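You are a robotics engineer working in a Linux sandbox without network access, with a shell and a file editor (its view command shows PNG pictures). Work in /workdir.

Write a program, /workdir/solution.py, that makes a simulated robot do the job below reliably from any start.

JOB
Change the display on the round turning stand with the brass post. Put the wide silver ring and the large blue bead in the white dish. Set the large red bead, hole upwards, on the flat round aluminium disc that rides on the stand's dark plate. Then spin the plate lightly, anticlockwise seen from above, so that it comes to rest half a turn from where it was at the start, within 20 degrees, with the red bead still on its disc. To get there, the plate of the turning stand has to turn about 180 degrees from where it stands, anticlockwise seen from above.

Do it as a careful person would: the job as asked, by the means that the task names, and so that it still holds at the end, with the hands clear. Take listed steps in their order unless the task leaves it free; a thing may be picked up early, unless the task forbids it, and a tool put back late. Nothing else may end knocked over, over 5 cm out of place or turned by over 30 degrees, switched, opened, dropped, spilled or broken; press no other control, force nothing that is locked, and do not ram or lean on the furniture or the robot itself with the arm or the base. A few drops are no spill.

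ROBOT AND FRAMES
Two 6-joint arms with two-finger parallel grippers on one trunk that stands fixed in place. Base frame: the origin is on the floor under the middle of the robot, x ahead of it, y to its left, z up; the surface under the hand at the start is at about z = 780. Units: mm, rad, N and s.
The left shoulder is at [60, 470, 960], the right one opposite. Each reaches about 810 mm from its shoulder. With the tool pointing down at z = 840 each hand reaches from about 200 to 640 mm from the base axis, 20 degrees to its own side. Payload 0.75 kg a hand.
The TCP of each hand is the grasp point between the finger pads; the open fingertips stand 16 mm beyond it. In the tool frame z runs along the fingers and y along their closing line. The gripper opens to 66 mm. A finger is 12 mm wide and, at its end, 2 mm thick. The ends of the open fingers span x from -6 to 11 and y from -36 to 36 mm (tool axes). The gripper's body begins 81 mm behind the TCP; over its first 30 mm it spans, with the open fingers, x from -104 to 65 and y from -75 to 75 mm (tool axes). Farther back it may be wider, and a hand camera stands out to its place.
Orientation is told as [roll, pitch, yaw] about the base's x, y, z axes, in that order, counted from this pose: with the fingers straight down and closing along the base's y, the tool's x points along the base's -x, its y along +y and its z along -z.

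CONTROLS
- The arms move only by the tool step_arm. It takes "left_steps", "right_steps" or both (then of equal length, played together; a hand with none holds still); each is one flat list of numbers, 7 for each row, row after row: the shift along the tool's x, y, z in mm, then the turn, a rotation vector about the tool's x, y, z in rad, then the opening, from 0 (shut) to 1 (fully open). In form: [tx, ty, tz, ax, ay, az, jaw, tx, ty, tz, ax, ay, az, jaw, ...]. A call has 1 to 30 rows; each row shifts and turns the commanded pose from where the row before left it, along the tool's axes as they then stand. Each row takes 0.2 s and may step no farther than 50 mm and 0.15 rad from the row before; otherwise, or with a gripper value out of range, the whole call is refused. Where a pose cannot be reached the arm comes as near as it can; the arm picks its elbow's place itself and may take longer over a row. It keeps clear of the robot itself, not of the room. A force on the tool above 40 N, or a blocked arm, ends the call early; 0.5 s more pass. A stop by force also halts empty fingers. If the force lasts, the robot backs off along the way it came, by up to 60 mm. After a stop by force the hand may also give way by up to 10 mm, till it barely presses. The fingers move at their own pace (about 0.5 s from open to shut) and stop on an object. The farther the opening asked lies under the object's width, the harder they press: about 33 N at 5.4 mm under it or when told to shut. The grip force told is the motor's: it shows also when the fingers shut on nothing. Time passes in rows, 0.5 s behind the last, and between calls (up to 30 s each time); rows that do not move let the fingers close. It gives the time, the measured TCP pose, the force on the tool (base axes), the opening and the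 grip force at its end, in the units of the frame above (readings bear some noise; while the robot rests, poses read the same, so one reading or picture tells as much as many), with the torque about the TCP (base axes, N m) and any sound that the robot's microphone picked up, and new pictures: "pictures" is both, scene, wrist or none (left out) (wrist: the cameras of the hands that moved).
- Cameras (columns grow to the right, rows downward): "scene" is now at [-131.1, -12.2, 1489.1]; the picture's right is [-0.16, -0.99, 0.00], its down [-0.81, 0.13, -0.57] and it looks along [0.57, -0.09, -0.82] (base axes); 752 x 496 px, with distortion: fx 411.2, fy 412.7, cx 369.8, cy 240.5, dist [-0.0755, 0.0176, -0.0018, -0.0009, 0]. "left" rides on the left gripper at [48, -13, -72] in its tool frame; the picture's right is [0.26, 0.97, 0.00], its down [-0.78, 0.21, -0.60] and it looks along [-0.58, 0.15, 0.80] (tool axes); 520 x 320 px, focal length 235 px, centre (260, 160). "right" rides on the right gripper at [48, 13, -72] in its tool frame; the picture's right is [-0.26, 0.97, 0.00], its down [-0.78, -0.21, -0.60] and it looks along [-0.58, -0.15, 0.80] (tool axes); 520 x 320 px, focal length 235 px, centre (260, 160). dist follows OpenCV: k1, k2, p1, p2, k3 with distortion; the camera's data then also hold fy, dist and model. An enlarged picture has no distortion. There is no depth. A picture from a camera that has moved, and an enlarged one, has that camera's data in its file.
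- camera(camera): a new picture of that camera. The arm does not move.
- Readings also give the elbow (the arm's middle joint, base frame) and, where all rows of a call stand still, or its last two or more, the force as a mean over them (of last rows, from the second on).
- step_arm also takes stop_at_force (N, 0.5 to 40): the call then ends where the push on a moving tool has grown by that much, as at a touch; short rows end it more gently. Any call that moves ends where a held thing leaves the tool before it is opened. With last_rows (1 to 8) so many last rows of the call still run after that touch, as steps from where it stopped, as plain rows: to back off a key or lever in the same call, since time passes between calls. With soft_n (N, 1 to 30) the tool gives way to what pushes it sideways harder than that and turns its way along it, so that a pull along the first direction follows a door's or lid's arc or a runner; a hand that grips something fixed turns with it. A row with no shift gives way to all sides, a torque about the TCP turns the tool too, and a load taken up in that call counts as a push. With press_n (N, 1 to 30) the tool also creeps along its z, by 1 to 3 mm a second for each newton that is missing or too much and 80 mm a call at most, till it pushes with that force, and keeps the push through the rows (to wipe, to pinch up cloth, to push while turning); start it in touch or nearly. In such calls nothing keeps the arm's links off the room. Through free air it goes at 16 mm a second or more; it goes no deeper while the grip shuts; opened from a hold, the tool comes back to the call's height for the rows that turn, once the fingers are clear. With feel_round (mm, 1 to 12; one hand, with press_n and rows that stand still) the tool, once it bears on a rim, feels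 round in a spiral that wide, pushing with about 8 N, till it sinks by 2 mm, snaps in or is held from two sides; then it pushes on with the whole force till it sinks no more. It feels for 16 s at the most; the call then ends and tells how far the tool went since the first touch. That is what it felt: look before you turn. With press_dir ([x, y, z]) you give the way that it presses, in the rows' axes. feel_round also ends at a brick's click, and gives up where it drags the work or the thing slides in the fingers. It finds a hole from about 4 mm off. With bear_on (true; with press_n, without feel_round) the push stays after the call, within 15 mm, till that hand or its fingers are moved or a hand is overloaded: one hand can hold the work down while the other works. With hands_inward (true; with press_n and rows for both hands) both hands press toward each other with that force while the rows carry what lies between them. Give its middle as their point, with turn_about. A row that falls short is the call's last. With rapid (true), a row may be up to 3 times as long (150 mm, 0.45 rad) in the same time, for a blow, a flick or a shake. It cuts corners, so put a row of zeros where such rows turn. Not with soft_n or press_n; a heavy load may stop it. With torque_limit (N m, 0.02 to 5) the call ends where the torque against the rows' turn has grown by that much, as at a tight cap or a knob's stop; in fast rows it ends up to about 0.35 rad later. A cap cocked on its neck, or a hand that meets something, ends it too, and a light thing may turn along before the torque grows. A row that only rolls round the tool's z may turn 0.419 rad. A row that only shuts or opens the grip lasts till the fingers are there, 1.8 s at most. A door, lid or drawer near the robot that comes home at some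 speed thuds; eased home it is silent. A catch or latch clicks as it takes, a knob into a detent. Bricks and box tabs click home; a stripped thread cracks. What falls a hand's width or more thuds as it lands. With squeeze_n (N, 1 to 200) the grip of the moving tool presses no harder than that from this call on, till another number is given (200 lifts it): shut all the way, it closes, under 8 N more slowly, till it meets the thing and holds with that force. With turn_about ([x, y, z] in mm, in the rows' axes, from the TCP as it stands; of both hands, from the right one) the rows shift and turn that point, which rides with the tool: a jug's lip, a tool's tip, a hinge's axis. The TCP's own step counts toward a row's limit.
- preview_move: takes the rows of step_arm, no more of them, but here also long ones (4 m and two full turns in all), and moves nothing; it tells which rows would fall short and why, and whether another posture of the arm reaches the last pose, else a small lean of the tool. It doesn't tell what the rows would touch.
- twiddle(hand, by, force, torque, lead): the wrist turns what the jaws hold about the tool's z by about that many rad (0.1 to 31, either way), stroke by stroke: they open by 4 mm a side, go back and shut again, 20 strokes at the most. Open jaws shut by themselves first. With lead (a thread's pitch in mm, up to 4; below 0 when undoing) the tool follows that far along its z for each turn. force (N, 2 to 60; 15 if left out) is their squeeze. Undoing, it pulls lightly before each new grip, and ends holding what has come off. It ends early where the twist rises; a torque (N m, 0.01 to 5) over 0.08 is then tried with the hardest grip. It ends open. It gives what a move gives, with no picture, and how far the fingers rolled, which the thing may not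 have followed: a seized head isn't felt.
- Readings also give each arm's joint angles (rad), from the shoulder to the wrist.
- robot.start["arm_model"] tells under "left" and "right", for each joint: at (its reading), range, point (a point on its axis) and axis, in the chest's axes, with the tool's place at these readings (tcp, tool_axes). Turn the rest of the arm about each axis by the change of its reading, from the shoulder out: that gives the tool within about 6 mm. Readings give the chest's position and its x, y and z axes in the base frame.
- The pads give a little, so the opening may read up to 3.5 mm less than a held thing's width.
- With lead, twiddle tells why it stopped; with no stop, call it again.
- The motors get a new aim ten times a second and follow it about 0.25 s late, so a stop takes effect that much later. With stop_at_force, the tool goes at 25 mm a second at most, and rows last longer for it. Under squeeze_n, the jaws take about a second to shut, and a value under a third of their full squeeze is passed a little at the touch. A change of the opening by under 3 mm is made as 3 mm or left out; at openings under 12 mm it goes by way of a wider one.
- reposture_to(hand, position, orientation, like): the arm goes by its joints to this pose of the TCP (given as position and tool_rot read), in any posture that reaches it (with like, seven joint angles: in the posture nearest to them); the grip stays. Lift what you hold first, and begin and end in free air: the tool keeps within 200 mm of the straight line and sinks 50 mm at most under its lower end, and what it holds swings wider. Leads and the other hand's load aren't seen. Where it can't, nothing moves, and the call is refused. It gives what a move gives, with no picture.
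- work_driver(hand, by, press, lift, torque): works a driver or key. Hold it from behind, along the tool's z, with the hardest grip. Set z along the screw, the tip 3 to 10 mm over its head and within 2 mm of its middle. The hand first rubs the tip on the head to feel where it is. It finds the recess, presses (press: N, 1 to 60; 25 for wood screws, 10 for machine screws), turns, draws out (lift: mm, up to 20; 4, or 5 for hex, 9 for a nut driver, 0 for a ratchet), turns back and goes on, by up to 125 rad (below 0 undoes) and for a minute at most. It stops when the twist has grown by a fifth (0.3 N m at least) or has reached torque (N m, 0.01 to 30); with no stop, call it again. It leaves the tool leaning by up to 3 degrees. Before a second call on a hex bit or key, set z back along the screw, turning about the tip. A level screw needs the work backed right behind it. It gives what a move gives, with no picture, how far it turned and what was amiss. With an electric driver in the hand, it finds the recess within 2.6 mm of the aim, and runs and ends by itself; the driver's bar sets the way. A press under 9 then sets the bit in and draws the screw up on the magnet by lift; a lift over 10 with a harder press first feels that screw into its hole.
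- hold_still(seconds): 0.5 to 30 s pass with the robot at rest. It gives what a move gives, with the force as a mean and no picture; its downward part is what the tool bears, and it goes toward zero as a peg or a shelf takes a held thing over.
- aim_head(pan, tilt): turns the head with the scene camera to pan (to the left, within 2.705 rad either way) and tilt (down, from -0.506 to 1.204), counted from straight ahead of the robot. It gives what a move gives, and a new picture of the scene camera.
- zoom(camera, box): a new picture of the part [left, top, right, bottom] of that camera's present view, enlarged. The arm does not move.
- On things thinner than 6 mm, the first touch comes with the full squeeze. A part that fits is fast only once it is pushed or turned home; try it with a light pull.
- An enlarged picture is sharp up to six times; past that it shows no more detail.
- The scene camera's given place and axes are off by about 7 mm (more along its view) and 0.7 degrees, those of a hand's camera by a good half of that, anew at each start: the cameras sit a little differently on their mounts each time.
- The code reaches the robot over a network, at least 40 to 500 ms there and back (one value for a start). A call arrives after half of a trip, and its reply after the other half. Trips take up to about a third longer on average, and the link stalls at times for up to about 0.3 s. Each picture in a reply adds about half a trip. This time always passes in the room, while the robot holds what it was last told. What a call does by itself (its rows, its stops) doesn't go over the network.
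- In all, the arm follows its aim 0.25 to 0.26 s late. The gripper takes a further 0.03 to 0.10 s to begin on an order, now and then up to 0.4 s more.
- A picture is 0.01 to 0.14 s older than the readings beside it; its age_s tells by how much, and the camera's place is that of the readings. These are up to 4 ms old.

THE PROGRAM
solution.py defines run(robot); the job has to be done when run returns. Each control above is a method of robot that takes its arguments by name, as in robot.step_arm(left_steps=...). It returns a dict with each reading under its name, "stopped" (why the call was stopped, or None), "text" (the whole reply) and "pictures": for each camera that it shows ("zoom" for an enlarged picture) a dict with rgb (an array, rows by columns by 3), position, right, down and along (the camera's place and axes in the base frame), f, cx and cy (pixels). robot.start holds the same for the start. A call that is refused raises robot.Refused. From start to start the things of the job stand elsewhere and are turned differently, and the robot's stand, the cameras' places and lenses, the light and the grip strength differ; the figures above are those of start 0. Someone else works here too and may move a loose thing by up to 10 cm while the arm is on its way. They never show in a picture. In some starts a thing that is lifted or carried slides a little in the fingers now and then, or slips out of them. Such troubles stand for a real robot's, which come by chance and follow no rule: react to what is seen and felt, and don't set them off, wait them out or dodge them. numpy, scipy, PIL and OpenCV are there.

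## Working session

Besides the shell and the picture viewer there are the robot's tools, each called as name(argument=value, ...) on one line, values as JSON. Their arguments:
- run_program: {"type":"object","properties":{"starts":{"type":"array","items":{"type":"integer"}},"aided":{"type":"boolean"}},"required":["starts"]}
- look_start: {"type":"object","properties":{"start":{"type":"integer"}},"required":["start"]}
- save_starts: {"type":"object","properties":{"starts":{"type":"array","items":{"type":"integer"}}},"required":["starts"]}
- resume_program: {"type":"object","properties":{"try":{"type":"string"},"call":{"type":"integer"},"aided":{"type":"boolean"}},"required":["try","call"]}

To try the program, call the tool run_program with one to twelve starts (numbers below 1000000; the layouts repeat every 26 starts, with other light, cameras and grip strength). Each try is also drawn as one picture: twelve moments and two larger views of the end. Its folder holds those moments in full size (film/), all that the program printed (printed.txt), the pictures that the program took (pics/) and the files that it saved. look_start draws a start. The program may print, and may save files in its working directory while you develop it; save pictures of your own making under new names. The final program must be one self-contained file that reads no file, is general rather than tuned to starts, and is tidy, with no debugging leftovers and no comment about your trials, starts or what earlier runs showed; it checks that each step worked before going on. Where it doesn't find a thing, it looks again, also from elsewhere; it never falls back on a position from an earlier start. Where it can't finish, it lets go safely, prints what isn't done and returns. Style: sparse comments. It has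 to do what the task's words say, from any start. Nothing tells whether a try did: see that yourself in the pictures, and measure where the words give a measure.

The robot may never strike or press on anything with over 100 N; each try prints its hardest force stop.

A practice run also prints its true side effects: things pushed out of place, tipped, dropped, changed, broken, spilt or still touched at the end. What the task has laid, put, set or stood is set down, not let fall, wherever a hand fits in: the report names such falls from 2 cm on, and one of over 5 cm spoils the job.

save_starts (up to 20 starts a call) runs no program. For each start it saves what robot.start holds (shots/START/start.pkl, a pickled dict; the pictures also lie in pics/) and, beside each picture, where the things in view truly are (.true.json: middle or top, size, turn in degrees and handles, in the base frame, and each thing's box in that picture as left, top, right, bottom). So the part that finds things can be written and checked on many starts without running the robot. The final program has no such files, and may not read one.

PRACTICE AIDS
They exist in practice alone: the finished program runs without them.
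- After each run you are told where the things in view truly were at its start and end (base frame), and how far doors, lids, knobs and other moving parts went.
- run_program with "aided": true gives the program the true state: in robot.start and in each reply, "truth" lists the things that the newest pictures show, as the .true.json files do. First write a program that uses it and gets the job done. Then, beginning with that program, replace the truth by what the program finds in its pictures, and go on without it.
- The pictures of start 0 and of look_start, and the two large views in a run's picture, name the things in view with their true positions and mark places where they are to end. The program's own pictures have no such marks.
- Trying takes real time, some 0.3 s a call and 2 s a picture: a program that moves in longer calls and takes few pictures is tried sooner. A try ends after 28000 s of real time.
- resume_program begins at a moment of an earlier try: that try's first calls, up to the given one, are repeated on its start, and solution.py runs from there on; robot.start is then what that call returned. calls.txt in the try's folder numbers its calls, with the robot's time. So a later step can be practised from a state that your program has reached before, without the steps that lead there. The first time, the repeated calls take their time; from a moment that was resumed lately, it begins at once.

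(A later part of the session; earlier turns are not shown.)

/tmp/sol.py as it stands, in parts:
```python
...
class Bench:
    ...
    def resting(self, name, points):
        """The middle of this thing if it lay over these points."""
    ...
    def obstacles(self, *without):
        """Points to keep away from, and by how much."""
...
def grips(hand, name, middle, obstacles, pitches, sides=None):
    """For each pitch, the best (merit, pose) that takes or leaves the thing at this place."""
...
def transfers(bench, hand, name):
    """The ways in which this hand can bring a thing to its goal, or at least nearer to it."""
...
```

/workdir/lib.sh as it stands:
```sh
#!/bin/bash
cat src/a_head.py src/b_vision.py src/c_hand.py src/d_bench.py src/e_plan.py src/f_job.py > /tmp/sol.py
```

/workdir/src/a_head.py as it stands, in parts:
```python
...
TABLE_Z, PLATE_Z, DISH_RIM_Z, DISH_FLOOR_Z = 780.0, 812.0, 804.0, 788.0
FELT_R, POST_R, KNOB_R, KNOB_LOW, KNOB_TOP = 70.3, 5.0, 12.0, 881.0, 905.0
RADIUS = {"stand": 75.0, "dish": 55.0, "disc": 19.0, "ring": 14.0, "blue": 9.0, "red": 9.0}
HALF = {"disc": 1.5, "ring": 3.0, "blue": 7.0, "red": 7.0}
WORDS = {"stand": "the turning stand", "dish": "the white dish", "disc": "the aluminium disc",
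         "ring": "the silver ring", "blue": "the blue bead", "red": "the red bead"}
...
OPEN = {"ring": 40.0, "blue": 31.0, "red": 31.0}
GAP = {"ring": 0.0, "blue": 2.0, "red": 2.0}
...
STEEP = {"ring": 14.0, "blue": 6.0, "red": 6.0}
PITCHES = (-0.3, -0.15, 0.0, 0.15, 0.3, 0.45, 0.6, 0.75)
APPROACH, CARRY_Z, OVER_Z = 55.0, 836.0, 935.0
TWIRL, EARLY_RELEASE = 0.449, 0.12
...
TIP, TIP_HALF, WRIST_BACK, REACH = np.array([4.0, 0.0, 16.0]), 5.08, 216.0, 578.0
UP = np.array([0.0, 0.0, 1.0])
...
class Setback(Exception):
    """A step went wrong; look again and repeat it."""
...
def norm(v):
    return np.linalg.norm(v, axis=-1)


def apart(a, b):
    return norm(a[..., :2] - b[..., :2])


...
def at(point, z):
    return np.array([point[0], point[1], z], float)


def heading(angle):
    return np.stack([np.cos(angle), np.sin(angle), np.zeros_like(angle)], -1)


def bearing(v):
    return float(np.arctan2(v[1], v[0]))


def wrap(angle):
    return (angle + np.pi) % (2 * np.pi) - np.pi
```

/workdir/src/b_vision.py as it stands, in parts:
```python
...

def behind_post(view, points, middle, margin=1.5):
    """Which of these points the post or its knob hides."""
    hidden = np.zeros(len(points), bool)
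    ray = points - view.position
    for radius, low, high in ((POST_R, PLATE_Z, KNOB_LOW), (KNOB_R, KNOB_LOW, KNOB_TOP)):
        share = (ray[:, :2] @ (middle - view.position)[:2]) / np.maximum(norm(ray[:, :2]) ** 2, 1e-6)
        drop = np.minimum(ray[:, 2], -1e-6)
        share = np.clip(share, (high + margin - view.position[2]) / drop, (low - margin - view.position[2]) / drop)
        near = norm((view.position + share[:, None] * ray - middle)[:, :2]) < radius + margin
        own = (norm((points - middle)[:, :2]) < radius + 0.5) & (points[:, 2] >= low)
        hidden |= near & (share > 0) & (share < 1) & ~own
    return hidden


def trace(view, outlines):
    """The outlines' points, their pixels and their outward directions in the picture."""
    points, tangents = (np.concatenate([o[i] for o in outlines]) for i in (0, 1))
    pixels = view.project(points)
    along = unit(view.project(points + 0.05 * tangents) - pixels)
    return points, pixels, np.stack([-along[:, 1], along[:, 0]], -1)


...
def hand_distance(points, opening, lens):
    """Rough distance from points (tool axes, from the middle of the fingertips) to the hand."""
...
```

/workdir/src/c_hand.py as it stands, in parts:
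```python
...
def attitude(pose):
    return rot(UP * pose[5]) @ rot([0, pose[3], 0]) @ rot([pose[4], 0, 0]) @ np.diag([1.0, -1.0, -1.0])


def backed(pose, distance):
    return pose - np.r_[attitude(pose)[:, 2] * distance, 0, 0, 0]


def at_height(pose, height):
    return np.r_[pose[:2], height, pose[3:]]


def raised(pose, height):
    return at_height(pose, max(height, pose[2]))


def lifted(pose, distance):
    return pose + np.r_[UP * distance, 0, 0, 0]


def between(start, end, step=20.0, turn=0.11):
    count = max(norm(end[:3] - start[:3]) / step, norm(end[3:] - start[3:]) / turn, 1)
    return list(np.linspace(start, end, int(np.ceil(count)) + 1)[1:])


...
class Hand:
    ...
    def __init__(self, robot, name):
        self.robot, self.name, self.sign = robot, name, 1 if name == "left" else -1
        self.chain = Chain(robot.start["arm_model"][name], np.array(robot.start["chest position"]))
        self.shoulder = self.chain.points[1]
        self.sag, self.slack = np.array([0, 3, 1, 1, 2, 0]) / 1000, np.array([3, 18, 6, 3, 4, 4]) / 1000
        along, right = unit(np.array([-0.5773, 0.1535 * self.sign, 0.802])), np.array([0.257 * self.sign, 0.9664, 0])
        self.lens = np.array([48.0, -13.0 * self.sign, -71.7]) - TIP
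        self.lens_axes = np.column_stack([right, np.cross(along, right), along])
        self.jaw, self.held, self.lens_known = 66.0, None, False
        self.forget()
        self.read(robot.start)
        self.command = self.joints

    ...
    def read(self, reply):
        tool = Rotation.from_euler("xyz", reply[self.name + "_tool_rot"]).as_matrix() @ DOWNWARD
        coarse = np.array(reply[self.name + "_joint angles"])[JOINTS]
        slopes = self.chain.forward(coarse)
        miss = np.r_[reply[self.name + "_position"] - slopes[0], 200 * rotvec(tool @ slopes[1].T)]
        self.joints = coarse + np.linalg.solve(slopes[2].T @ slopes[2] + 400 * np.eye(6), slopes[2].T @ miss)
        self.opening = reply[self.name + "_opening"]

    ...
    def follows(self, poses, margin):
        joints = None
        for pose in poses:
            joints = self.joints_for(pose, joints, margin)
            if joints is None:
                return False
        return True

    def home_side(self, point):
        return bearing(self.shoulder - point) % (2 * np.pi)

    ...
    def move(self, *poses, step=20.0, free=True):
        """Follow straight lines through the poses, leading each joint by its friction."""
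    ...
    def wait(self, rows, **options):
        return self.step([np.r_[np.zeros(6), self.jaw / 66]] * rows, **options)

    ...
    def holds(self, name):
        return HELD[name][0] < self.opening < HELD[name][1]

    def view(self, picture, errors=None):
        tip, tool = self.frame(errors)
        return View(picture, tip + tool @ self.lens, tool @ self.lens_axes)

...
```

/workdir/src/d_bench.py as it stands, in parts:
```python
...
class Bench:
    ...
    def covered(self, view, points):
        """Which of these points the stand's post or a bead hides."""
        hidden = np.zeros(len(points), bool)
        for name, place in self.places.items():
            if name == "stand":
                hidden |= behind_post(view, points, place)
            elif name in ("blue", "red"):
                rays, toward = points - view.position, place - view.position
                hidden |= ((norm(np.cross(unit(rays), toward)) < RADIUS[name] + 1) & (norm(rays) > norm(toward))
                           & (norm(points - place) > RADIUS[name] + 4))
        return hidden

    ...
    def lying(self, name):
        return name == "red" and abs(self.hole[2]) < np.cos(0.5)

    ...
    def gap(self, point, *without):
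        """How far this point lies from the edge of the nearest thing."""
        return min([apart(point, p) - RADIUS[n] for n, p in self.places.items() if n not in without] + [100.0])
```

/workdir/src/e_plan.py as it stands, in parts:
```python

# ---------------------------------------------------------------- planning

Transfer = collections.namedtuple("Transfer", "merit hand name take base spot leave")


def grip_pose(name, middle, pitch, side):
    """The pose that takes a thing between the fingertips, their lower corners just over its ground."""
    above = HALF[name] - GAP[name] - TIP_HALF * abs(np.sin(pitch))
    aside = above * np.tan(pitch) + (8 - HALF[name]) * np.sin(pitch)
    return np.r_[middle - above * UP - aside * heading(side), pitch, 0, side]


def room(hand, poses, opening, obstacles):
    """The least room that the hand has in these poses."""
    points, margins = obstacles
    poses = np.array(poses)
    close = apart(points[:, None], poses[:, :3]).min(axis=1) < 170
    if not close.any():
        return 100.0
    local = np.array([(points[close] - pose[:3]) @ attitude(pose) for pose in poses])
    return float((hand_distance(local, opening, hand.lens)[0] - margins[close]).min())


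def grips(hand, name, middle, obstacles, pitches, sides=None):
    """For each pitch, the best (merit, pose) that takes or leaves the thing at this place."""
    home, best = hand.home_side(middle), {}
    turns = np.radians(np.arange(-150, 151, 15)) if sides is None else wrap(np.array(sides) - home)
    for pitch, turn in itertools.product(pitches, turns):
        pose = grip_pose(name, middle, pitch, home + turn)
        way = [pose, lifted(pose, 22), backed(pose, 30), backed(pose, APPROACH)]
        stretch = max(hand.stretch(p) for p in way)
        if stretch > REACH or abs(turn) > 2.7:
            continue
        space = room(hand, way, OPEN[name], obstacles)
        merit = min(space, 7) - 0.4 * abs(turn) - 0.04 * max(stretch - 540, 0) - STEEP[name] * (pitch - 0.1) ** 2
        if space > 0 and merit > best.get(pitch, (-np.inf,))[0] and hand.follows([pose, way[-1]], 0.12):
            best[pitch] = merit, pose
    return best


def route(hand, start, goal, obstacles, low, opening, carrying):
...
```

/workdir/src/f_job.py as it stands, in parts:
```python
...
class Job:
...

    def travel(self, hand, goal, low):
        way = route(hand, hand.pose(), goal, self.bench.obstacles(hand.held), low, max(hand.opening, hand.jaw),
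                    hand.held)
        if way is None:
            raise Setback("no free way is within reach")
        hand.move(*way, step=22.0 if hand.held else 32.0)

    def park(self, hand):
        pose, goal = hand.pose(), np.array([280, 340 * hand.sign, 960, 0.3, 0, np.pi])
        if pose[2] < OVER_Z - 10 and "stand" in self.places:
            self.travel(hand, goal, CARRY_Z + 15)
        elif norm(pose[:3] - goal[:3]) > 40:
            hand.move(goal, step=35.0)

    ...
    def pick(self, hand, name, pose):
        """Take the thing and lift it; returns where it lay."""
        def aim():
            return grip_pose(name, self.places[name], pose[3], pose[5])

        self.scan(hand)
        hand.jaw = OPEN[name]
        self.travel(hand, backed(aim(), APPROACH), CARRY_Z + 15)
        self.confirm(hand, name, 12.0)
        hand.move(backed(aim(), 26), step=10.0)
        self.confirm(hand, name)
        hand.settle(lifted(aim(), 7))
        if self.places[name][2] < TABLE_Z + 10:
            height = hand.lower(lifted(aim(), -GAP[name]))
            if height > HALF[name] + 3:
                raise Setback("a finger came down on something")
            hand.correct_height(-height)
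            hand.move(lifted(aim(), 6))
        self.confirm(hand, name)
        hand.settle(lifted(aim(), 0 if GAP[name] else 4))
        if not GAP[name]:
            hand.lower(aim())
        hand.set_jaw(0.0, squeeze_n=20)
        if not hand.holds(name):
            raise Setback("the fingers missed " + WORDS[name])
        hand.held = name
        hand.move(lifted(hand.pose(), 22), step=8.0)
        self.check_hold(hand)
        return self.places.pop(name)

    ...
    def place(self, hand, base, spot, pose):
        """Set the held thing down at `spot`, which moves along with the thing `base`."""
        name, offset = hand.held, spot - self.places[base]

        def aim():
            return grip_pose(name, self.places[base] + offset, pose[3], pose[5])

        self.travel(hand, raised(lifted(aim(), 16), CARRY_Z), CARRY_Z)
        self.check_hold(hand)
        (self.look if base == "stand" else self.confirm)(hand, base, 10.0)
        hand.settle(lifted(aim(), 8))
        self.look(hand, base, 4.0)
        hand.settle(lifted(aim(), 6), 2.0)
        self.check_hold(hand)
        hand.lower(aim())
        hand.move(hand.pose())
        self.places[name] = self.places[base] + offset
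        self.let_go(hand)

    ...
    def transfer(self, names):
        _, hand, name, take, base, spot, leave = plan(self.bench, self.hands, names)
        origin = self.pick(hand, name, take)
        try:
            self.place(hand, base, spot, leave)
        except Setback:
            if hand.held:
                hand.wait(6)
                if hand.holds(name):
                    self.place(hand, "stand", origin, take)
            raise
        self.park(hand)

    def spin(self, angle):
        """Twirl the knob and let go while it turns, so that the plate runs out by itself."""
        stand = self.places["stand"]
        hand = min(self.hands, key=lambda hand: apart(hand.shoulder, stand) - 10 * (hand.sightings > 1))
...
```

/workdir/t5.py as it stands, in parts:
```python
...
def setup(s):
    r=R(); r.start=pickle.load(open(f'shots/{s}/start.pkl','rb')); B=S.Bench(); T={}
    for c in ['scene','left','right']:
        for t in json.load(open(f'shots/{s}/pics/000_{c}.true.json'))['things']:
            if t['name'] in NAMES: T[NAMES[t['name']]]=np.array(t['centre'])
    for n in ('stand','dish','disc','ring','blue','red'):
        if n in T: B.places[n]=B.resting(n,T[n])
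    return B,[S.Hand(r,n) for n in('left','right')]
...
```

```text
truly, at the start (base frame, mm): wide silver ring middle [378.0, -18.0, 815.0], turned -128.0 degrees; trinket dish middle [371.0, 127.0, 792.0], turned -24.0 degrees; large blue ceramic bead middle [331.0, -81.0, 819.0], turned -28.0 degrees; large red ceramic bead middle [259.0, -183.0, 787.0], turned 145.0 degrees; aluminium pendant blank middle [324.0, -38.0, 813.0], turned -5.0 degrees; plate of the turning stand middle [360.0, -50.0, 813.0], turned to 0.0 degrees (shut 0.0, open 360.0); turning display stand middle [360.0, -50.0, 790.0], turned -90.0 degrees; start key of the UV lamp middle [565.0, 75.0, 869.0], slid to -0.0 (shut 0.0, open 2.0); tray of the UV lamp middle [565.0, 115.0, 802.0], slid to 0.0 (shut 0.0, open 92.0); UV resin lamp middle [595.0, 115.0, 824.0], turned -90.0 degrees; mould of pink resin gel middle [505.0, 250.0, 788.0], turned -90.0 degrees; lever of the embossing press middle [577.0, 402.0, 1015.0], turned to -0.0 degrees (shut 0.0, open 76.0); ram of the press middle [575.0, 440.0, 927.0], slid to -0.0 (shut 0.0, open 40.0); order card middle [695.0, -95.0, 784.0], turned -90.0 degrees
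truly, at the end (base frame, mm): wide silver ring middle [381.0, 117.0, 791.0], turned -73.0 degrees; trinket dish middle [371.0, 127.0, 792.0], turned -24.0 degrees; large blue ceramic bead middle [360.0, 138.0, 795.0], turned 2.0 degrees; large red ceramic bead middle [395.0, -64.0, 822.0], turned -111.0 degrees; aluminium pendant blank middle [397.0, -61.0, 813.0], turned 175.0 degrees; plate of the turning stand middle [361.0, -49.0, 813.0], turned to 180.2 degrees (shut 0.0, open 360.0); lever of the embossing press middle [577.0, 402.0, 1015.0], turned to -0.0 degrees (shut 0.0, open 76.0); mould of pink resin gel middle [505.0, 250.0, 788.0], turned -90.0 degrees; ram of the press middle [575.0, 440.0, 927.0], slid to -0.0 (shut 0.0, open 40.0); turning display stand middle [361.0, -49.0, 790.0], turned -90.0 degrees; silver flower link middle [572.0, -244.0, 788.0], turned -42.0 degrees; brass bangle middle [330.0, -650.0, 784.0], turned -90.0 degrees; spool of rust brown waxed thread middle [610.0, -305.0, 805.0], turned -90.0 degrees; spool of purple and white waxed thread middle [611.0, -406.0, 805.0], turned -90.0 degrees; bead box middle [630.0, -350.0, 805.0], turned -90.0 degrees; tray of the UV lamp middle [565.0, 115.0, 802.0], slid to 0.0 (shut 0.0, open 92.0)
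truly, parts that move: plate of the turning stand turns from 0 (shut) to 360 (open) degrees: 0 at the start, 0 to 180.2 on the way, 180.2 at the end; start key of the UV lamp slides from 0 (shut) to 2 (open) mm: -0 at the start, -0 to -0 on the way, -0 at the end; tray of the UV lamp slides from 0 (shut) to 92 (open) mm: 0 at the start, 0 to 0 on the way, 0 at the end; lever of the embossing press turns from 0 (shut) to 76 (open) degrees: -0 at the start, -0 to -0 on the way, -0 at the end; ram of the press slides from 0 (shut) to 40 (open) mm: -0 at the start, -0 to -0 on the way, -0 at the end
 closed 17.0
 look 12 r stand OK [35 35] rest [69 73] tip [0.1 1.5 0.2] tgt [ 0.  -0.2] call 60
 look 13 r stand OK [14 18] rest [54 69] tip [-0.2 -0.3 -0.5] tgt [ 0. -0.] call 65
 lower -0.8 [0.4 0.9]
SEEN stand [367.  -50.1 812. ] dish [376.  126.9 804. ] disc [329.3 -41.4 813.5] red [ 266.8 -184.7  787. ] blue [291.9  40.6 787. ] ring [384.8 116.4 791. ] hole 6 turned 4.5 None missing [] call 75 t 0
* plan blue left 8.4 [292.3  39.9 782.8] p 0.15 118 dish [363.5 139.4 790.8] p 0.15 132
 look 14 l blue OK [48 48] rest [191 200] tip [-1.2  1.   0.3] tgt [-0.6  0.3] call 77
 look 15 l blue OK [48 48] rest [157 181] tip [ 0.  -0.   0.2] tgt [0.2 0.3] call 79
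 lower -0.8 [ 0.3 -1. ]
 look 16 l blue OK [48 48] rest [111 134] tip [-0.1 -0.3  0.2] tgt [-0.1 -0. ] call 83
 closed 17.0
 look 17 l dish OK [42 42] rest [ 0 70] tip [-0.   0.2 -0.1] tgt [ 2.6 -1.5] call 88
 look 18 l dish OK [36 45] rest [29 59] tip [-0.3 -0.  -0.1] tgt [0.6 1. ] call 92
 lower 0.2 [ 0.3 -2. ]
SEEN stand [367.  -50.1 812. ] dish [376.  126.9 804. ] disc [329.3 -41.4 813.5] red [ 266.8 -184.6  787. ] blue [365.2 137.7 795. ] ring [384.8 116.4 791. ] hole 6 turned 4.4 None missing [] call 102 t 0
* plan red right 7.8 [ 267.3 -183.9  782.8] p 0.15 234 disc [330.  -41.7 817.8] p 0.15 162
 look 19 r red OK [48 48] rest [130 146] tip [ 1.2 -2.1 -0.8] tgt [-1.   0.2] call 104
 look 20 r red OK [48 48] rest [128 203] tip [ 0.1  0.2 -0.4] tgt [-0.2 -0. ] call 106
 lower 0.2 [0.5 1.7]
 look 21 r red OK [45 48] rest [114 274] tip [-0.3 -0.3 -0.3] tgt [ 0.2 -0.1] call 110
 closed 17.3
 look 22 r disc OK [28 28] rest [87 91] tip [0.5 1.5 0.6] tgt [0.3 0.6] call 116
 look 23 r disc OK [23 23] rest [79 84] tip [-0.   0.1  0.3] tgt [0.1 0.1] call 121
 lower 0.2 [0.6 2.8]
SEEN stand [367.  -50.1 812. ] dish [376.  126.9 804. ] disc [329.3 -41.3 813.5] red [331.1 -39.1 822. ] blue [365.  137.8 795. ] ring [384.8 116.4 791. ] hole 6 turned 4.3 None missing [] call 130 t 0
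 look 24 r stand OK [89 95] rest [87 87] tip [ 0.7 -0.8  1.2] tgt [-0.  0.] call 132
 look 25 r stand OK [75 81] rest [85 85] tip [0.1 0.3 0.1] tgt [-0.  -0.1] call 135
 closed 23.7
* missing after scene ['red']
 look 26 l stand OK [122 127] rest [48 48] tip [0.9 0.9 0.6] tgt [-0.1 -0.1] call 147
SEEN stand [367.6 -49.4 812. ] dish [376.  126.9 804. ] disc [403.5 -61.3 813.5] blue [365.2 137.8 795. ] ring [384.8 116.3 791. ] red [403.4 -64.4 822. ] hole 8 turned 179.1 None missing [] call 149 t 248
Done; the plate turned 179 degrees.

start 129: the program ran to its end; ended at 263 s after 150 calls; force stops 0; side effects: none; picture: runs/020_start129/film.png
truly, at the start (base frame, mm): wide silver ring middle [410.0, 6.0, 815.0], turned -19.0 degrees; trinket dish middle [446.0, 122.0, 792.0], turned -8.0 degrees; large blue ceramic bead middle [435.0, -65.0, 819.0], turned 7.0 degrees; large red ceramic bead middle [261.0, -199.0, 787.0], turned 91.0 degrees; aluminium pendant blank middle [365.0, -32.0, 813.0], turned 173.0 degrees; plate of the turning stand middle [410.0, -50.0, 813.0], turned to 0.0 degrees (shut 0.0, open 360.0); turning display stand middle [410.0, -50.0, 790.0], turned -90.0 degrees; start key of the UV lamp middle [615.0, 75.0, 869.0], slid to -0.0 (shut 0.0, open 2.0); spool of rust brown waxed thread middle [660.0, -305.0, 805.0], turned -90.0 degrees; tray of the UV lamp middle [615.0, 115.0, 802.0], slid to 0.0 (shut 0.0, open 92.0); UV resin lamp middle [645.0, 115.0, 824.0], turned -90.0 degrees; mould of pink resin gel middle [555.0, 250.0, 788.0], turned -90.0 degrees; bead box middle [680.0, -350.0, 805.0], turned -90.0 degrees; spool of purple and white waxed thread middle [661.0, -406.0, 805.0], turned -90.0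 degrees; spool of black waxed thread middle [701.0, -328.0, 804.0], turned -90.0 degrees; blue tape measure middle [717.0, -254.0, 793.0], its own corners [[722.0, -255.0, 787.0], [728.0, -243.0, 787.0], [728.0, -243.0, 800.0], [722.0, -255.0, 800.0]], 14% lying open
truly, at the end (base frame, mm): wide silver ring middle [457.0, 110.0, 791.0], turned -9.0 degrees; trinket dish middle [446.0, 122.0, 792.0], turned -9.0 degrees; large blue ceramic bead middle [434.0, 133.0, 795.0], turned -5.0 degrees; large red ceramic bead middle [453.0, -70.0, 822.0], turned -145.0 degrees; aluminium pendant blank middle [453.0, -70.0, 813.0], turned -9.0 degrees; plate of the turning stand middle [409.0, -50.0, 813.0], turned to 176.8 degrees (shut 0.0, open 360.0); mould of pink resin gel middle [555.0, 250.0, 788.0], turned -90.0 degrees; lever of the embossing press middle [627.0, 402.0, 1015.0], turned to -0.0 degrees (shut 0.0, open 76.0); ram of the press middle [625.0, 440.0, 927.0], slid to -0.0 (shut 0.0, open 40.0); turning display stand middle [409.0, -50.0, 790.0], turned -89.0 degrees; brass bangle middle [380.0, -650.0, 784.0], turned -90.0 degrees; spool of rust brown waxed thread middle [660.0, -305.0, 805.0], turned -90.0 degrees; spool of purple and white waxed thread middle [661.0, -406.0, 805.0], turned -90.0 degrees; tray of the UV lamp middle [615.0, 115.0, 802.0], slid to 0.0 (shut 0.0, open 92.0); start key of the UV lamp middle [615.0, 75.0, 869.0], slid to -0.0 (shut 0.0, open 2.0); bead box middle [680.0, -350.0, 805.0], turned -90.0 degrees
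truly, parts that move: plate of the turning stand turns from 0 (shut) to 360 (open) degrees: 0 at the start, -4.4 to 176.8 on the way, 176.8 at the end; start key of the UV lamp slides from 0 (shut) to 2 (open) mm: -0 at the start, -0 to -0 on the way, -0 at the end; tray of the UV lamp slides from 0 (shut) to 92 (open) mm: 0 at the start, 0 to 0 on the way, 0 at the end; lever of the embossing press turns from 0 (shut) to 76 (open) degrees: -0 at the start, -0 to -0 on the way, -0 at the end; ram of the press slides from 0 (shut) to 40 (open) mm: -0 at the start, -0 to -0 on the way, -0 at the end
t [-0.2  0. ] call 53
 look 11 r blue OK [44 48] rest [120 137] tip [-0.1 -0.1 -0.1] tgt [ 0.5 -0.2] call 55
 closed 17.2
 look 12 r stand OK [48 48] rest [51 51] tip [ 0.6  1.1 -0.3] tgt [-0.1 -0.2] call 61
 look 13 r stand OK [13 15] rest [54 67] tip [-0.1 -0.1 -0.7] tgt [ 0. -0.] call 66
 lower -1.7 [2.3 1. ]
SEEN stand [411.5 -44.6 812. ] dish [446.9 127.3 804. ] disc [366.8 -24.4 813.5] red [ 262.4 -194.   787. ] blue [385.7  69.1 787. ] ring [457.6 114.9 791. ] hole 6 turned -3.2 None missing [] call 78 t 0
* plan blue left 7.8 [385.2  68.5 782.8] p 0.15 54 dish [434.4 139.9 790.8] p 0.15 138
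 look 14 l blue OK [48 48] rest [155 169] tip [ 0.4  0.2 -1.2] tgt [-0.5  1.3] call 80
 look 15 l blue OK [48 48] rest [154 166] tip [-0.2 -0.2  0.1] tgt [-0.1  0.2] call 82
 lower 0.2 [0.7 0.5]
 look 16 l blue OK [48 48] rest [151 207] tip [ 0.2 -0.2  0.2] tgt [0.1 0. ] call 87
 closed 17.1
 look 17 l dish OK [45 45] rest [21 34] tip [0.9 0.8 1.2] tgt [1.6 0.4] call 93
 look 18 l dish OK [45 48] rest [35 68] tip [ 0.6 -0.7  0.1] tgt [-1.2  1.2] call 95
 lower 0.9 [ 1.1 -1.8]
SEEN stand [411.5 -44.6 812. ] dish [446.9 127.2 804. ] disc [366.7 -24.3 813.5] red [ 262.4 -194.   787. ] blue [435.4 138.9 795. ] ring [457.8 114.9 791. ] hole 6 turned -3.2 None missing [] call 105 t 0
* plan red right 7.9 [ 262.8 -193.3  782.8] p 0.15 233 disc [367.5 -24.4 817.8] p 0.15 175
 look 19 r red OK [48 48] rest [222 294] tip [-0.2 -0.9  0. ] tgt [-0.9 -1.9] call 107
 look 20 r red OK [40 48] rest [220 341] tip [ 0.  -0.2 -0.3] tgt [-0.6 -0.1] call 109
 lower 1.3 [ 1.9 -0.1]
 look 21 r red OK [43 48] rest [178 308] tip [-0.  0.  0.] tgt [0.2 0. ] call 116
 closed 17.1
 look 22 r disc OK [29 29] rest [126 156] tip [ 0.1 -0.1  0.5] tgt [0.2 0.6] call 123
 look 23 r disc OK [25 25] rest [113 147] tip [-0.3  0.2  0.1] tgt [-0.1  0. ] call 126
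 lower -0.6 [-0.6  0.3]
SEEN stand [411.5 -44.6 812. ] dish [446.9 127.2 804. ] disc [366.9 -24.  813.5] red [367.7 -24.2 822. ] blue [435.3 138.9 795. ] ring [457.7 114.8 791. ] hole 7 turned -3.6 None missing [] call 135 t 0
 look 24 r stand OK [102 104] rest [85 85] tip [-0.  -0.5  1.4] tgt [0. 0.] call 137
 look 25 r stand OK [88 88] rest [70 70] tip [-0.2  0.  -0.1] tgt [0.1 0. ] call 139
 closed 23.6
SEEN stand [410.5 -45.  812. ] dish [446.9 127.2 804. ] disc [454.6 -64.1 813.5] red [455.2 -65.1 822. ] blue [435.4 138.8 795. ] ring [457.8 114.8 791. ] hole 6 turned 177.7 None missing [] call 150 t 0
Done; the plate turned 178 degrees.
```

```bash
cd /workdir && head -32 runs/020_start125/printed.txt | sed 's/  */ /g' | cut -c1-170; ls runs/020_start125/pics | grep left.png | tail -3
```

```text
SEEN stand [355.3 -57.6 812. ] dish [374.7 154.7 804. ] disc [317.1 -68.7 813.5] red [ 320.6 -267.1 787. ] blue [356.6 -82.4 819. ] ring [331.9 -12.1 815. ] hole 4 turned
* plan ring left 8.4 [332.4 -13.1 812.8] p 0.15 119 dish [365.9 163.5 788.8] p 0.15 134
 lens left [ 48.9 -8.8 -85. ]
 look 0 l stand OK [137 140] rest [158 159] tip [-8.4 -7.3 6.7] tgt [0. 0.] call 10
 look 1 l stand OK [133 133] rest [203 203] tip [ 1.2 -1.4 -0.2] tgt [-0. 0.1] call 12
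 look 2 l ring OK [48 48] rest [162 166] tip [ 0.4 0.3 -0.5] tgt [0.3 0.3] call 14
 look 3 l ring OK [48 48] rest [134 142] tip [ 0.1 -0.1 0.3] tgt [-0.1 -0. ] call 16
 look 4 l ring OK [48 48] rest [116 134] tip [-0.1 -0. -0.4] tgt [ 0.1 -0.1] call 21
 lower 0.8 [-0.8 -2. ]
 closed 27.0
 look 5 l dish OK [68 69] rest [0 0] tip [-1.2 0.3 0. ] tgt [ 5.6 -1.2] call 27
 look 6 l dish OK [46 57] rest [0 3] tip [ 0.1 -0.1 0.4] tgt [-0.5 1.3] call 30
 lower 1.3 [ 1. -2.2]
SEEN stand [355.5 -57.6 812. ] dish [374.7 154.8 804. ] disc [316.7 -66.8 813.5] red [ 320.8 -267.1 787. ] blue [355.5 -82.5 819. ] ring [364.8 163.3 791. ] hole 5 turned
* plan blue left -0.4 [355.4 -84.6 817.5] p 0.75 88 dish [389.6 140.7 793.5] p 0.75 149
 look 7 l blue FAILED [ 2 11] rest [164 180] tip [-0. -0.1 0. ] tgt [0.7 0.1] call 42
Looking again, because the blue bead is not where it was
SEEN stand [355.5 -57.6 812. ] dish [374.7 154.8 804. ] disc [316.7 -66.8 813.5] red [ 320.7 -267.1 787. ] blue [355.4 -82.4 819. ] ring [364.8 163.2 791. ] hole 5 turned
* plan blue left -0.5 [355.3 -84.5 817.5] p 0.75 88 dish [389.6 140.7 793.5] p 0.75 149
 look 8 l stand OK [139 140] rest [112 114] tip [-8.1 -7. 6.9] tgt [-0. 0.1] call 50
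 look 9 l stand OK [133 133] rest [183 203] tip [ 0.2 -2.1 -0.6] tgt [-0. 0.1] call 52
 look 10 l blue FAILED [ 6 14] rest [164 177] tip [ 0. 0. -0.] tgt [ 0.6 -0. ] call 54
Looking again, because the blue bead is not where it was
SEEN stand [355.5 -57.6 812. ] dish [374.7 154.8 804. ] disc [316.7 -66.8 813.5] red [ 320.7 -267. 787. ] blue [355.5 -82.3 819. ] ring [364.8 163.3 791. ] hole 5 turned 
* plan blue left -0.5 [355.4 -84.4 817.5] p 0.75 88 dish [389.6 140.7 793.5] p 0.75 149
 look 11 l stand OK [138 139] rest [113 114] tip [-8.2 -7. 6.8] tgt [-0. 0.1] call 62
 look 12 l stand OK [134 134] rest [183 202] tip [ 0.3 -2.1 -0.4] tgt [-0. 0.1] call 64
 look 13 l blue FAILED [ 6 12] rest [161 174] tip [ 0.1 -0.1 0. ] tgt [-0.7 -0.2] call 66
Looking again, because the blue bead is not where it was
SEEN stand [355.5 -57.6 812. ] dish [374.7 154.8 804. ] disc [316.7 -66.8 813.5] red [ 320.7 -267.1 787. ] blue [355.6 -82.3 819. ] ring [364.8 163.2 791. ] hole 5 turned
* plan blue left -0.4 [355.5 -84.4 817.5] p 0.75 88 dish [389.6 140.7 793.5] p 0.75 149
 look 14 l stand OK [138 139] rest [113 114] tip [-8.2 -7.4 7.1] tgt [0. 0.1] call 74
290_left.png
292_left.png
294_left.png
```

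View /workdir/runs/020_start125/pics/294_left.png

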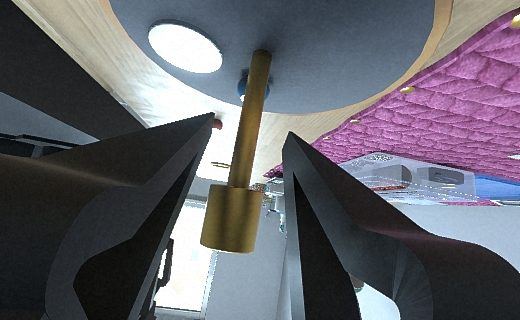

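```bash
cd /workdir && cat t5.py
```

```text
import pickle,json,numpy as np,time,sys
sys.path.insert(0,'/tmp')
import sol as S
np.set_printoptions(precision=2,suppress=True,linewidth=220)
NAMES={'wide silver ring':'ring','large blue ceramic bead':'blue','large red ceramic bead':'red','aluminium pendant blank':'disc','trinket dish':'dish','plate of the turning stand':'stand'}
class R: pass
def setup(s):
    r=R(); r.start=pickle.load(open(f'shots/{s}/start.pkl','rb')); B=S.Bench(); T={}
    for c in ['scene','left','right']:
        for t in json.load(open(f'shots/{s}/pics/000_{c}.true.json'))['things']:
            if t['name'] in NAMES: T[NAMES[t['name']]]=np.array(t['centre'])
    for n in ('stand','dish','disc','ring','blue','red'):
        if n in T: B.places[n]=B.resting(n,T[n])
    return B,[S.Hand(r,n) for n in('left','right')]
def one(s):
    B,H=setup(s); out=f'{s:2d} '; t=time.time()
    for _ in range(7):
        w=[n for n in('ring','blue') if n in B.places and not B.in_place(n)] or [n for n in('red',) if not B.in_place(n)]
        if not w: break
        try: o=S.plan(B,H,w)
        except S.Setback as e: out+=' FAIL '+str(e); break
        out+=f' | {o.name} {o.hand.name[0]} {o.merit:.1f} p{o.take[3]} {np.degrees(o.take[5]):.0f}>{np.degrees(o.leave[5]):.0f} {o.base}'
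        B.places[o.name]=o.spot
    return out+f' {time.time()-t:.0f}s'
if __name__=='__main__':
    from multiprocessing import Pool
    for l in Pool(4).map(one,range(26)): print(l)
```

```bash
cd /workdir && ./lib.sh && python t5.py && cat > t9.py <<'E'
from t5 import *
B,H=setup(21); B.places['ring']=B.resting('ring',B.places['dish']+[-9,9,0])
print(B.places)
for h in H:
    g=S.grips(h,'blue',B.places['blue'],B.obstacles('blue'),S.PITCHES)
    print(h.name,[(p,round(m,1),int(np.degrees(q[5]))) for p,(m,q) in g.items()])
    o=sorted(S.transfers(B,h,'blue'),key=lambda o:-o.merit)[:4]
    for x in o: print('  ',round(x.merit,1),x.base,x.spot,x.take[3],int(np.degrees(x.take[5])),int(np.degrees(x.leave[5])))
E
python t9.py; nproc
```

```text
 0  | ring l 7.4 p0.3 83>143 dish | blue l 1.6 p0.6 66>294 dish | red r 7.7 p0.3 236>182 disc 13s
 1  | ring l 6.8 p0.3 69>136 dish | blue r -1.9 p0.6 290>229 stand | blue l 8.4 p0.15 126>136 dish | red r 7.7 p0.3 223>193 disc 20s
 2  | ring l 8.2 p0.15 111>128 dish | blue l 5.7 p0.45 68>-23 dish | red r 8.3 p0.15 228>225 disc 16s
 3  | blue r 7.3 p0.45 259>250 dish | ring l 2.1 p0.6 63>57 dish | red r 7.9 p0.15 223>178 disc 9s
 4  | ring l 8.0 p0.15 82>130 dish | blue r 0.3 p0.3 247>233 stand | blue l 8.4 p0.15 121>130 dish | red r 8.3 p0.15 227>225 disc 13s
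 5  | blue r 7.4 p0.3 255>230 dish | ring l 5.9 p0.3 92>200 dish | red r 8.0 p0.15 220>191 disc 13s
 6  | ring l 7.9 p0.15 68>138 dish | blue l 1.5 p0.75 180>170 dish | red r 7.6 p0.3 242>183 disc 18s
 7  | blue r 6.5 p0.6 216>249 dish | ring r 4.3 p0.3 320>221 dish | red r 7.9 p0.15 226>178 disc 14s
 8  | ring l 6.9 p0.3 79>132 dish | blue r 0.4 p0.15 274>246 stand | blue l 8.4 p0.15 118>131 dish | red r 7.9 p0.15 213>180 disc 13s
 9  | ring l 6.6 p0.3 64>138 dish | blue r -0.2 p0.3 248>233 stand | blue l 8.4 p0.15 121>138 dish | red r 7.8 p0.3 235>198 disc 13s
10  | ring l 7.5 p0.3 95>122 dish | blue r 4.4 p0.6 259>281 dish | red r 7.6 p0.15 228>149 disc 9s
11  | blue l 8.4 p0.15 130>142 dish | ring l 3.5 p0.45 71>142 dish | red r 7.8 p0.3 232>191 disc 19s
12  | ring l 8.0 p0.15 92>136 dish | blue r 0.1 p0.3 258>258 stand | blue l 8.4 p0.15 124>136 dish | red r 8.2 p0.15 243>207 disc 16s
13  | ring l 7.7 p0.3 123>139 dish | blue l 1.5 p0.6 50>290 dish | red r 8.2 p0.15 229>210 disc 16s
14  | ring l 7.6 p0.3 114>142 dish | red r 8.0 p0.3 225>223 disc 8s
15  | ring l 5.6 p0.45 67>129 dish | blue l -2.1 p0.75 107>-8 dish | red r 8.2 p0.15 232>210 disc 15s
16  | blue r 7.4 p0.45 239>250 dish | ring l 7.2 p0.3 119>57 dish | red r 8.3 p0.15 216>220 disc 16s
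17  | ring l 8.2 p0.15 109>132 dish | blue r 0.5 p0.15 258>246 stand | blue l 8.4 p0.15 118>132 dish | red r 8.0 p0.15 232>195 disc 16s
18  | ring l 5.9 p0.3 68>135 dish | blue r 0.1 p0.3 247>233 stand | blue l 8.4 p0.15 121>135 dish | red r 7.9 p0.15 232>195 disc 13s
19  | ring l 8.4 p0.15 123>132 dish | blue l 1.1 p0.75 50>147 dish | red r 8.2 p0.15 236>209 disc 16s
20  | blue l 7.5 p0.45 118>117 dish | ring r 5.8 p0.15 363>262 dish | red r 8.2 p0.15 231>205 disc 15s
21  | ring l 8.4 p0.15 120>136 dish | blue l -0.6 p0.75 89>121 dish | red r 8.0 p0.15 219>192 disc 16s
22  | ring l 2.2 p0.6 64>137 dish | blue r 0.1 p0.3 247>258 stand | blue l 8.4 p0.15 124>137 dish | red r 7.8 p0.15 224>165 disc 14s
23  | ring l 7.6 p0.3 113>132 dish | blue r 0.7 p0.3 259>242 stand | blue l 8.4 p0.15 123>132 dish | red r 8.3 p0.15 217>219 disc 17s
24  | ring l 7.1 p0.3 78>132 dish | blue l 1.1 p0.6 161>-5 dish | red r 7.8 p0.15 235>164 disc 10s
25  | ring l 7.7 p0.3 127>138 dish | blue r -0.3 p0.45 302>209 stand | blue l 7.9 p0.15 188>138 dish | red r 7.9 p0.15 233>175 disc 11s
{'stand': array([360., -50., 812.]), 'dish': array([380., 163., 804.]), 'disc': array([322. , -61. , 813.5]), 'ring': array([371., 172., 791.]), 'blue': array([361., -74., 819.]), 'red': array([ 325., -259.,  787.])}
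left [(0.75, np.float64(-0.7), 88)]
   -0.6 dish [393.08 149.92 795.  ] 0.75 88 121
   -2.5 dish [398.5 163.  795. ] 0.75 88 167
   -2.5 dish [380.  144.5 795. ] 0.75 88 104
   -7.7 stand [329.46  63.98 787.  ] 0.75 88 138
right [(0.0, np.float64(1.4), 277), (0.15, np.float64(3.1), 277), (0.3, np.float64(3.4), 277), (0.45, np.float64(4.7), 292), (0.6, np.float64(5.1), 292), (0.75, np.float64(4.0), 292)]
   -1.3 stand [329.46  63.98 787.  ] 0.6 292 198
   -1.7 stand [329.46  63.98 787.  ] 0.45 292 198
   -2.2 stand [284.15  40.39 787.  ] 0.6 292 216
   -2.5 stand [329.46  63.98 787.  ] 0.75 292 198
2
```

```bash
cd /workdir && cp -r src src_v2 && python - <<'E'
def sub(p,*pairs):
    s=open(p).read()
    for a,b in pairs:
        assert a in s,(p,a)
        s=s.replace(a,b)
    open(p,'w').write(s)
s=open('src/b_vision.py').read()
i,j=s.index('def behind_post'),s.index('def trace(')
new='''def behind_post(eye, points, middle, margin=1.5):
    """Which of these points the post or its knob hides from the point `eye`."""
    hidden, ray = np.zeros(len(points), bool), points - eye
    for radius, low, high in ((POST_R, PLATE_Z, KNOB_LOW), (KNOB_R, KNOB_LOW, KNOB_TOP)):
        share = (ray[:, :2] @ (middle - eye)[:2]) / np.maximum(norm(ray[:, :2]) ** 2, 1e-6)
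        drop = np.minimum(ray[:, 2], -1e-6)
        share = np.clip(share, (high + margin - eye[2]) / drop, (low - margin - eye[2]) / drop)
        near = apart(eye + share[:, None] * ray, middle) < radius + margin
        own = (apart(points, middle) < radius + 0.5) & (points[:, 2] >= low)
        hidden |= near & (share > 0) & (share < 1) & ~own
    return hidden


'''
open('src/b_vision.py','w').write(s[:i]+new+s[j:])
sub('src/d_bench.py',('behind_post(view, points, place)','behind_post(view.position, points, place)'))
sub('src/a_head.py',('APPROACH, CARRY_Z, OVER_Z = 55.0, 836.0, 935.0','APPROACH, CARRY_Z, EMPTY_Z, OVER_Z = 55.0, 830.0, 850.0, 935.0'))
sub('src/c_hand.py',('        self.jaw, self.held, self.lens_known = 66.0, None, False\n','        self.jaw, self.held, self.lens_known, self.failed_grips = 66.0, None, False, []\n'))
open('src/e_plan.py','w').write('''

# ---------------------------------------------------------------- planning

Transfer = collections.namedtuple("Transfer", "merit hand name take base spot leave")


def grip_pose(name, middle, pitch, side):
    """The pose that takes a thing between the fingertips, their lower corners just over its ground."""
    above = HALF[name] - GAP[name] - TIP_HALF * abs(np.sin(pitch))
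    aside = above * np.tan(pitch) + (8 - HALF[name]) * np.sin(pitch)
    return np.r_[middle - above * UP - aside * heading(side), pitch, 0, side]


def room(hand, poses, opening, obstacles, held=None):
    """The least room that the hand, and what it holds, have in these poses."""
    points, margins = obstacles
    poses = np.array(poses)
    close = apart(points[:, None], poses[:, :3]).min(axis=1) < 170
    if not close.any():
        return 100.0
    local = np.array([(points[close] - pose[:3]) @ attitude(pose) for pose in poses])
    distance = hand_distance(local, opening, hand.lens)[0]
    if held:
        offset = points[close] - (poses[:, None, :3] + (HALF[held] - GAP[held]) * UP)
        excess = np.stack([norm(offset[..., :2]) - RADIUS[held], np.abs(offset[..., 2]) - HALF[held]], -1)
        distance = np.minimum(distance, norm(np.maximum(excess, 0)))
    return float((distance - margins[close]).min())


def grips(bench, hand, name, middle, obstacles, pitches, sides=None):
    """For each pitch, the best (merit, pose) that takes or leaves the thing at this place."""
    home, best = hand.home_side(middle), {}
    turns = np.radians(np.arange(-150, 151, 15)) if sides is None else wrap(np.array(sides) - home)
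    for pitch, turn in itertools.product(pitches, turns):
        pose = grip_pose(name, middle, pitch, home + turn)
        way = [pose, at_height(pose, CARRY_Z), backed(pose, 30), backed(pose, APPROACH)]
        stretch = max(hand.stretch(p) for p in way)
        if stretch > REACH or abs(turn) > 2.7:
            continue
        space = room(hand, way, OPEN[name], obstacles)
        merit = min(space, 7) - 0.4 * abs(turn) - 0.04 * max(stretch - 540, 0) - STEEP[name] * (pitch - 0.1) ** 2
        merit -= 3 * sum(apart(pose, p) < 12 and abs(wrap(pose[5] - p[5])) < 0.4 for p in hand.failed_grips)
        if space <= 0 or merit <= best.get(pitch, (-np.inf,))[0]:
            continue
        blind = any(behind_post(p[:3] + attitude(p) @ hand.lens, middle[None], bench.places["stand"], 2.5)[0]
                    for p in way)
        if not blind and hand.follows([pose, way[-1]], 0.12):
            best[pitch] = merit, pose
    return best


def route(bench, hand, start, goal, opening, held):
    """Poses that lead round the post from start to goal, or None."""
    first, last = (raised(pose, CARRY_Z if held else EMPTY_Z) for pose in (start, goal))
    mean, obstacles, detours = (first + last) / 2, bench.obstacles(held), [[]]
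    for angle, reach, like in itertools.product(np.radians(np.arange(0, 360, 30)), (80, 130), (first, mean, last)):
        detours.append([np.r_[at(bench.places["stand"] + reach * heading(angle), mean[2]), like[3:]]])
    if not held:
        detours += [[raised(mean, OVER_Z)], [raised(first, OVER_Z), raised(last, OVER_Z)]]
    wanted = min(room(hand, [first, last], opening, obstacles, held) + 1, 14)
    best, best_merit = None, -np.inf
    for way in sorted(([first] + detour + [last] for detour in detours), key=length):
        if wanted - 0.01 * length(way) < best_merit + 0.3:
            break
        poses = [p for a, b in zip(way, way[1:]) for p in between(a, b, 12.0)]
        if max(hand.stretch(p) for p in poses) < REACH + 12:
            space = min(room(hand, poses, opening, obstacles, held), wanted)
            merit = space - 0.01 * length(way)
            if space > min(wanted - 3, 2) and merit > best_merit and hand.follows(poses, 0.06):
                best, best_merit = way + [goal], merit
    return best


def length(way):
    return norm(np.diff(way, axis=0)[:, :3]).sum()


def transfers(bench, hand, name):
    """The ways in which this hand can bring a thing to its goal, or to a relay spot on the table."""
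    place, stand = bench.places[name], bench.places["stand"]
    pitches, sides = PITCHES, None
    if bench.lying(name):
        goals = [("stand", place)]
        pitches, sides = (-0.45,) + PITCHES, bearing(bench.hole) + np.array([0, np.pi])
    elif name == "red":
        goals = [("disc", bench.places["disc"])]
    else:
        goals = [("dish", bench.places["dish"] + (27.5 - RADIUS[name]) * heading(a))
                 for a in np.radians(np.arange(0, 360, 45))]
    relays = [stand + 118 * heading(a) for a in np.radians(np.arange(105, 256, 25))]
    relays = [("stand", spot) for spot in relays if spot[0] > 255 and bench.gap(spot) > 28]
    takes = grips(bench, hand, name, place, bench.obstacles(name), pitches, sides)
    for index, (base, spot) in enumerate(goals + relays if takes else []):
        spot = bench.resting(name, spot)
        crowding = max(RADIUS[name] + 8 - bench.gap(spot, name, "stand", "dish", "disc"), 0)
        leaves = grips(bench, hand, name, spot, bench.obstacles(name, base), pitches)
        for (one, take), (other, leave) in itertools.product(takes.values(), leaves.values()):
            merit = min(one, other) + 0.1 * (one + other) - crowding
            if index >= len(goals):
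                merit -= 4 + 0.02 * apart(spot, goals[0][1]) + 10 * (place[2] < PLATE_Z)
            if bench.lying(name):
                upright = abs((attitude(leave) @ attitude(take).T @ bench.hole)[2])
                yield Transfer(merit - 20 * np.arccos(min(upright, 1)), hand, name, take, base, spot, leave)
            elif take[3] == leave[3]:
                yield Transfer(merit, hand, name, take, base, spot, leave)


def plan(bench, hands, names):
    options = [option for hand in hands for name in names for option in transfers(bench, hand, name)]
    for option in sorted(options, key=lambda option: -option.merit)[:40]:
        if route(bench, option.hand, option.take, option.leave, OPEN[option.name], option.name):
            return option
    raise Setback("no hand can move " + WORDS[names[0]])
''')
sub('src/f_job.py',
('''    def travel(self, hand, goal, low):
        way = route(hand, hand.pose(), goal, self.bench.obstacles(hand.held), low, max(hand.opening, hand.jaw),
                    hand.held)
''','''    def travel(self, hand, goal):
        way = route(self.bench, hand, hand.pose(), goal, max(hand.opening, hand.jaw), hand.held)
'''),
('self.travel(hand, goal, CARRY_Z + 15)','self.travel(hand, goal)'),
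('self.travel(hand, backed(aim(), APPROACH), CARRY_Z + 15)','self.travel(hand, backed(aim(), APPROACH))'),
('hand.move(lifted(hand.pose(), 22), step=8.0)','hand.move(at_height(hand.pose(), CARRY_Z), step=8.0)'),
('self.travel(hand, raised(lifted(aim(), 16), CARRY_Z), CARRY_Z)','self.travel(hand, at_height(aim(), CARRY_Z))'),
('''        origin = self.pick(hand, name, take)
        try:
            self.place(hand, base, spot, leave)
        except Setback:
            if hand.held:
                hand.wait(6)
                if hand.holds(name):
                    self.place(hand, "stand", origin, take)
            raise
''','''        try:
            origin = self.pick(hand, name, take)
        except Setback:
            hand.failed_grips.append(take)
            raise
        try:
            self.place(hand, base, spot, leave)
        except Setback:
            hand.failed_grips.append(leave)
            hand.wait(6)
            if hand.held and hand.holds(name):
                self.place(hand, "stand", origin, take)
            raise
'''))
E
./lib.sh && python t5.py
```

```text
 0  | ring l 7.4 p0.3 83>143 dish | blue l 1.8 p0.6 66>294 dish | red r 7.7 p0.3 236>182 disc 13s
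 1  | ring l 6.8 p0.3 69>136 dish | blue r -0.9 p0.6 290>229 stand | blue l 8.4 p0.15 126>136 dish | red r 7.7 p0.3 223>193 disc 20s
 2  | ring l 8.2 p0.15 111>128 dish | blue l 5.7 p0.45 68>-23 dish | red r 8.3 p0.15 228>225 disc 16s
 3  | blue r 7.3 p0.45 259>250 dish | ring l 2.1 p0.6 63>57 dish | red r 7.9 p0.15 223>178 disc 10s
 4  | ring l 8.0 p0.15 82>130 dish | blue r 1.1 p0.3 247>233 stand | blue l 8.4 p0.15 121>130 dish | red r 8.3 p0.15 227>225 disc 13s
 5  | blue r 7.4 p0.3 255>230 dish | ring l 5.9 p0.3 92>200 dish | red r 8.0 p0.15 220>191 disc 13s
 6  | ring l 7.9 p0.15 68>138 dish | blue l 1.6 p0.75 180>170 dish | red r 7.6 p0.3 242>183 disc 18s
 7  | blue r 6.5 p0.6 216>249 dish | ring r 3.9 p0.3 320>236 dish | red r 7.9 p0.15 226>178 disc 15s
 8  | ring l 6.9 p0.3 79>132 dish | blue r 1.4 p0.15 274>246 stand | blue l 8.4 p0.15 118>131 dish | red r 7.9 p0.15 213>180 disc 14s
 9  | ring l 6.7 p0.3 64>138 dish | blue r 0.7 p0.3 248>233 stand | blue l 8.4 p0.15 121>138 dish | red r 7.8 p0.3 235>198 disc 14s
10  | ring l 7.5 p0.3 95>122 dish | blue r 4.3 p0.6 259>281 dish | red r 7.6 p0.15 228>149 disc 9s
11  | blue l 8.4 p0.15 130>142 dish | ring l 4.0 p0.45 71>142 dish | red r 7.8 p0.3 232>191 disc 21s
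12  | ring l 8.0 p0.15 92>136 dish | blue r 1.1 p0.3 258>258 stand | blue l 8.4 p0.15 124>136 dish | red r 8.2 p0.15 243>207 disc 17s
13  | ring l 7.7 p0.3 123>139 dish | blue l 2.2 p0.6 50>290 dish | red r 8.2 p0.15 229>210 disc 16s
14  | ring l 7.6 p0.3 114>142 dish | red r 8.0 p0.3 225>223 disc 8s
15  | ring l 5.6 p0.45 67>129 dish | blue r -1.2 p0.3 295>239 stand | blue l 7.1 p0.3 127>129 dish | red r 8.2 p0.15 232>210 disc 15s
16  | blue r 7.4 p0.45 239>250 dish | ring l 7.2 p0.3 119>57 dish | red r 8.3 p0.15 216>220 disc 17s
17  | ring l 8.2 p0.15 109>132 dish | blue r 1.4 p0.15 258>246 stand | blue l 8.4 p0.15 118>132 dish | red r 8.0 p0.15 232>195 disc 16s
18  | ring l 5.9 p0.3 68>135 dish | blue r 1.0 p0.3 247>233 stand | blue l 8.4 p0.15 121>135 dish | red r 7.9 p0.15 232>195 disc 13s
19  | ring l 8.4 p0.15 123>132 dish | blue l 3.0 p0.75 50>147 dish | red r 8.2 p0.15 236>209 disc 16s
20  | blue l 7.5 p0.45 118>117 dish | ring r 5.8 p0.15 363>262 dish | red r 8.2 p0.15 231>205 disc 16s
21  | ring l 8.4 p0.15 120>136 dish | blue r -0.1 p0.45 293>198 stand | blue l 8.4 p0.15 124>136 dish | red r 8.0 p0.15 219>192 disc 15s
22  | ring l 2.2 p0.6 64>137 dish | blue r 0.9 p0.3 247>258 stand | blue l 8.4 p0.15 124>137 dish | red r 7.8 p0.15 224>165 disc 14s
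23  | ring l 7.6 p0.3 113>132 dish | blue r 1.7 p0.3 259>242 stand | blue l 8.4 p0.15 123>132 dish | red r 8.3 p0.15 217>219 disc 12s
24  | ring l 7.1 p0.3 78>132 dish | blue l 2.8 p0.45 176>-18 dish | red r 7.8 p0.15 235>164 disc 8s
25  | ring l 7.7 p0.3 127>138 dish | blue r 0.7 p0.45 302>209 stand | blue l 7.9 p0.15 188>138 dish | red r 7.9 p0.15 233>175 disc 11s
```

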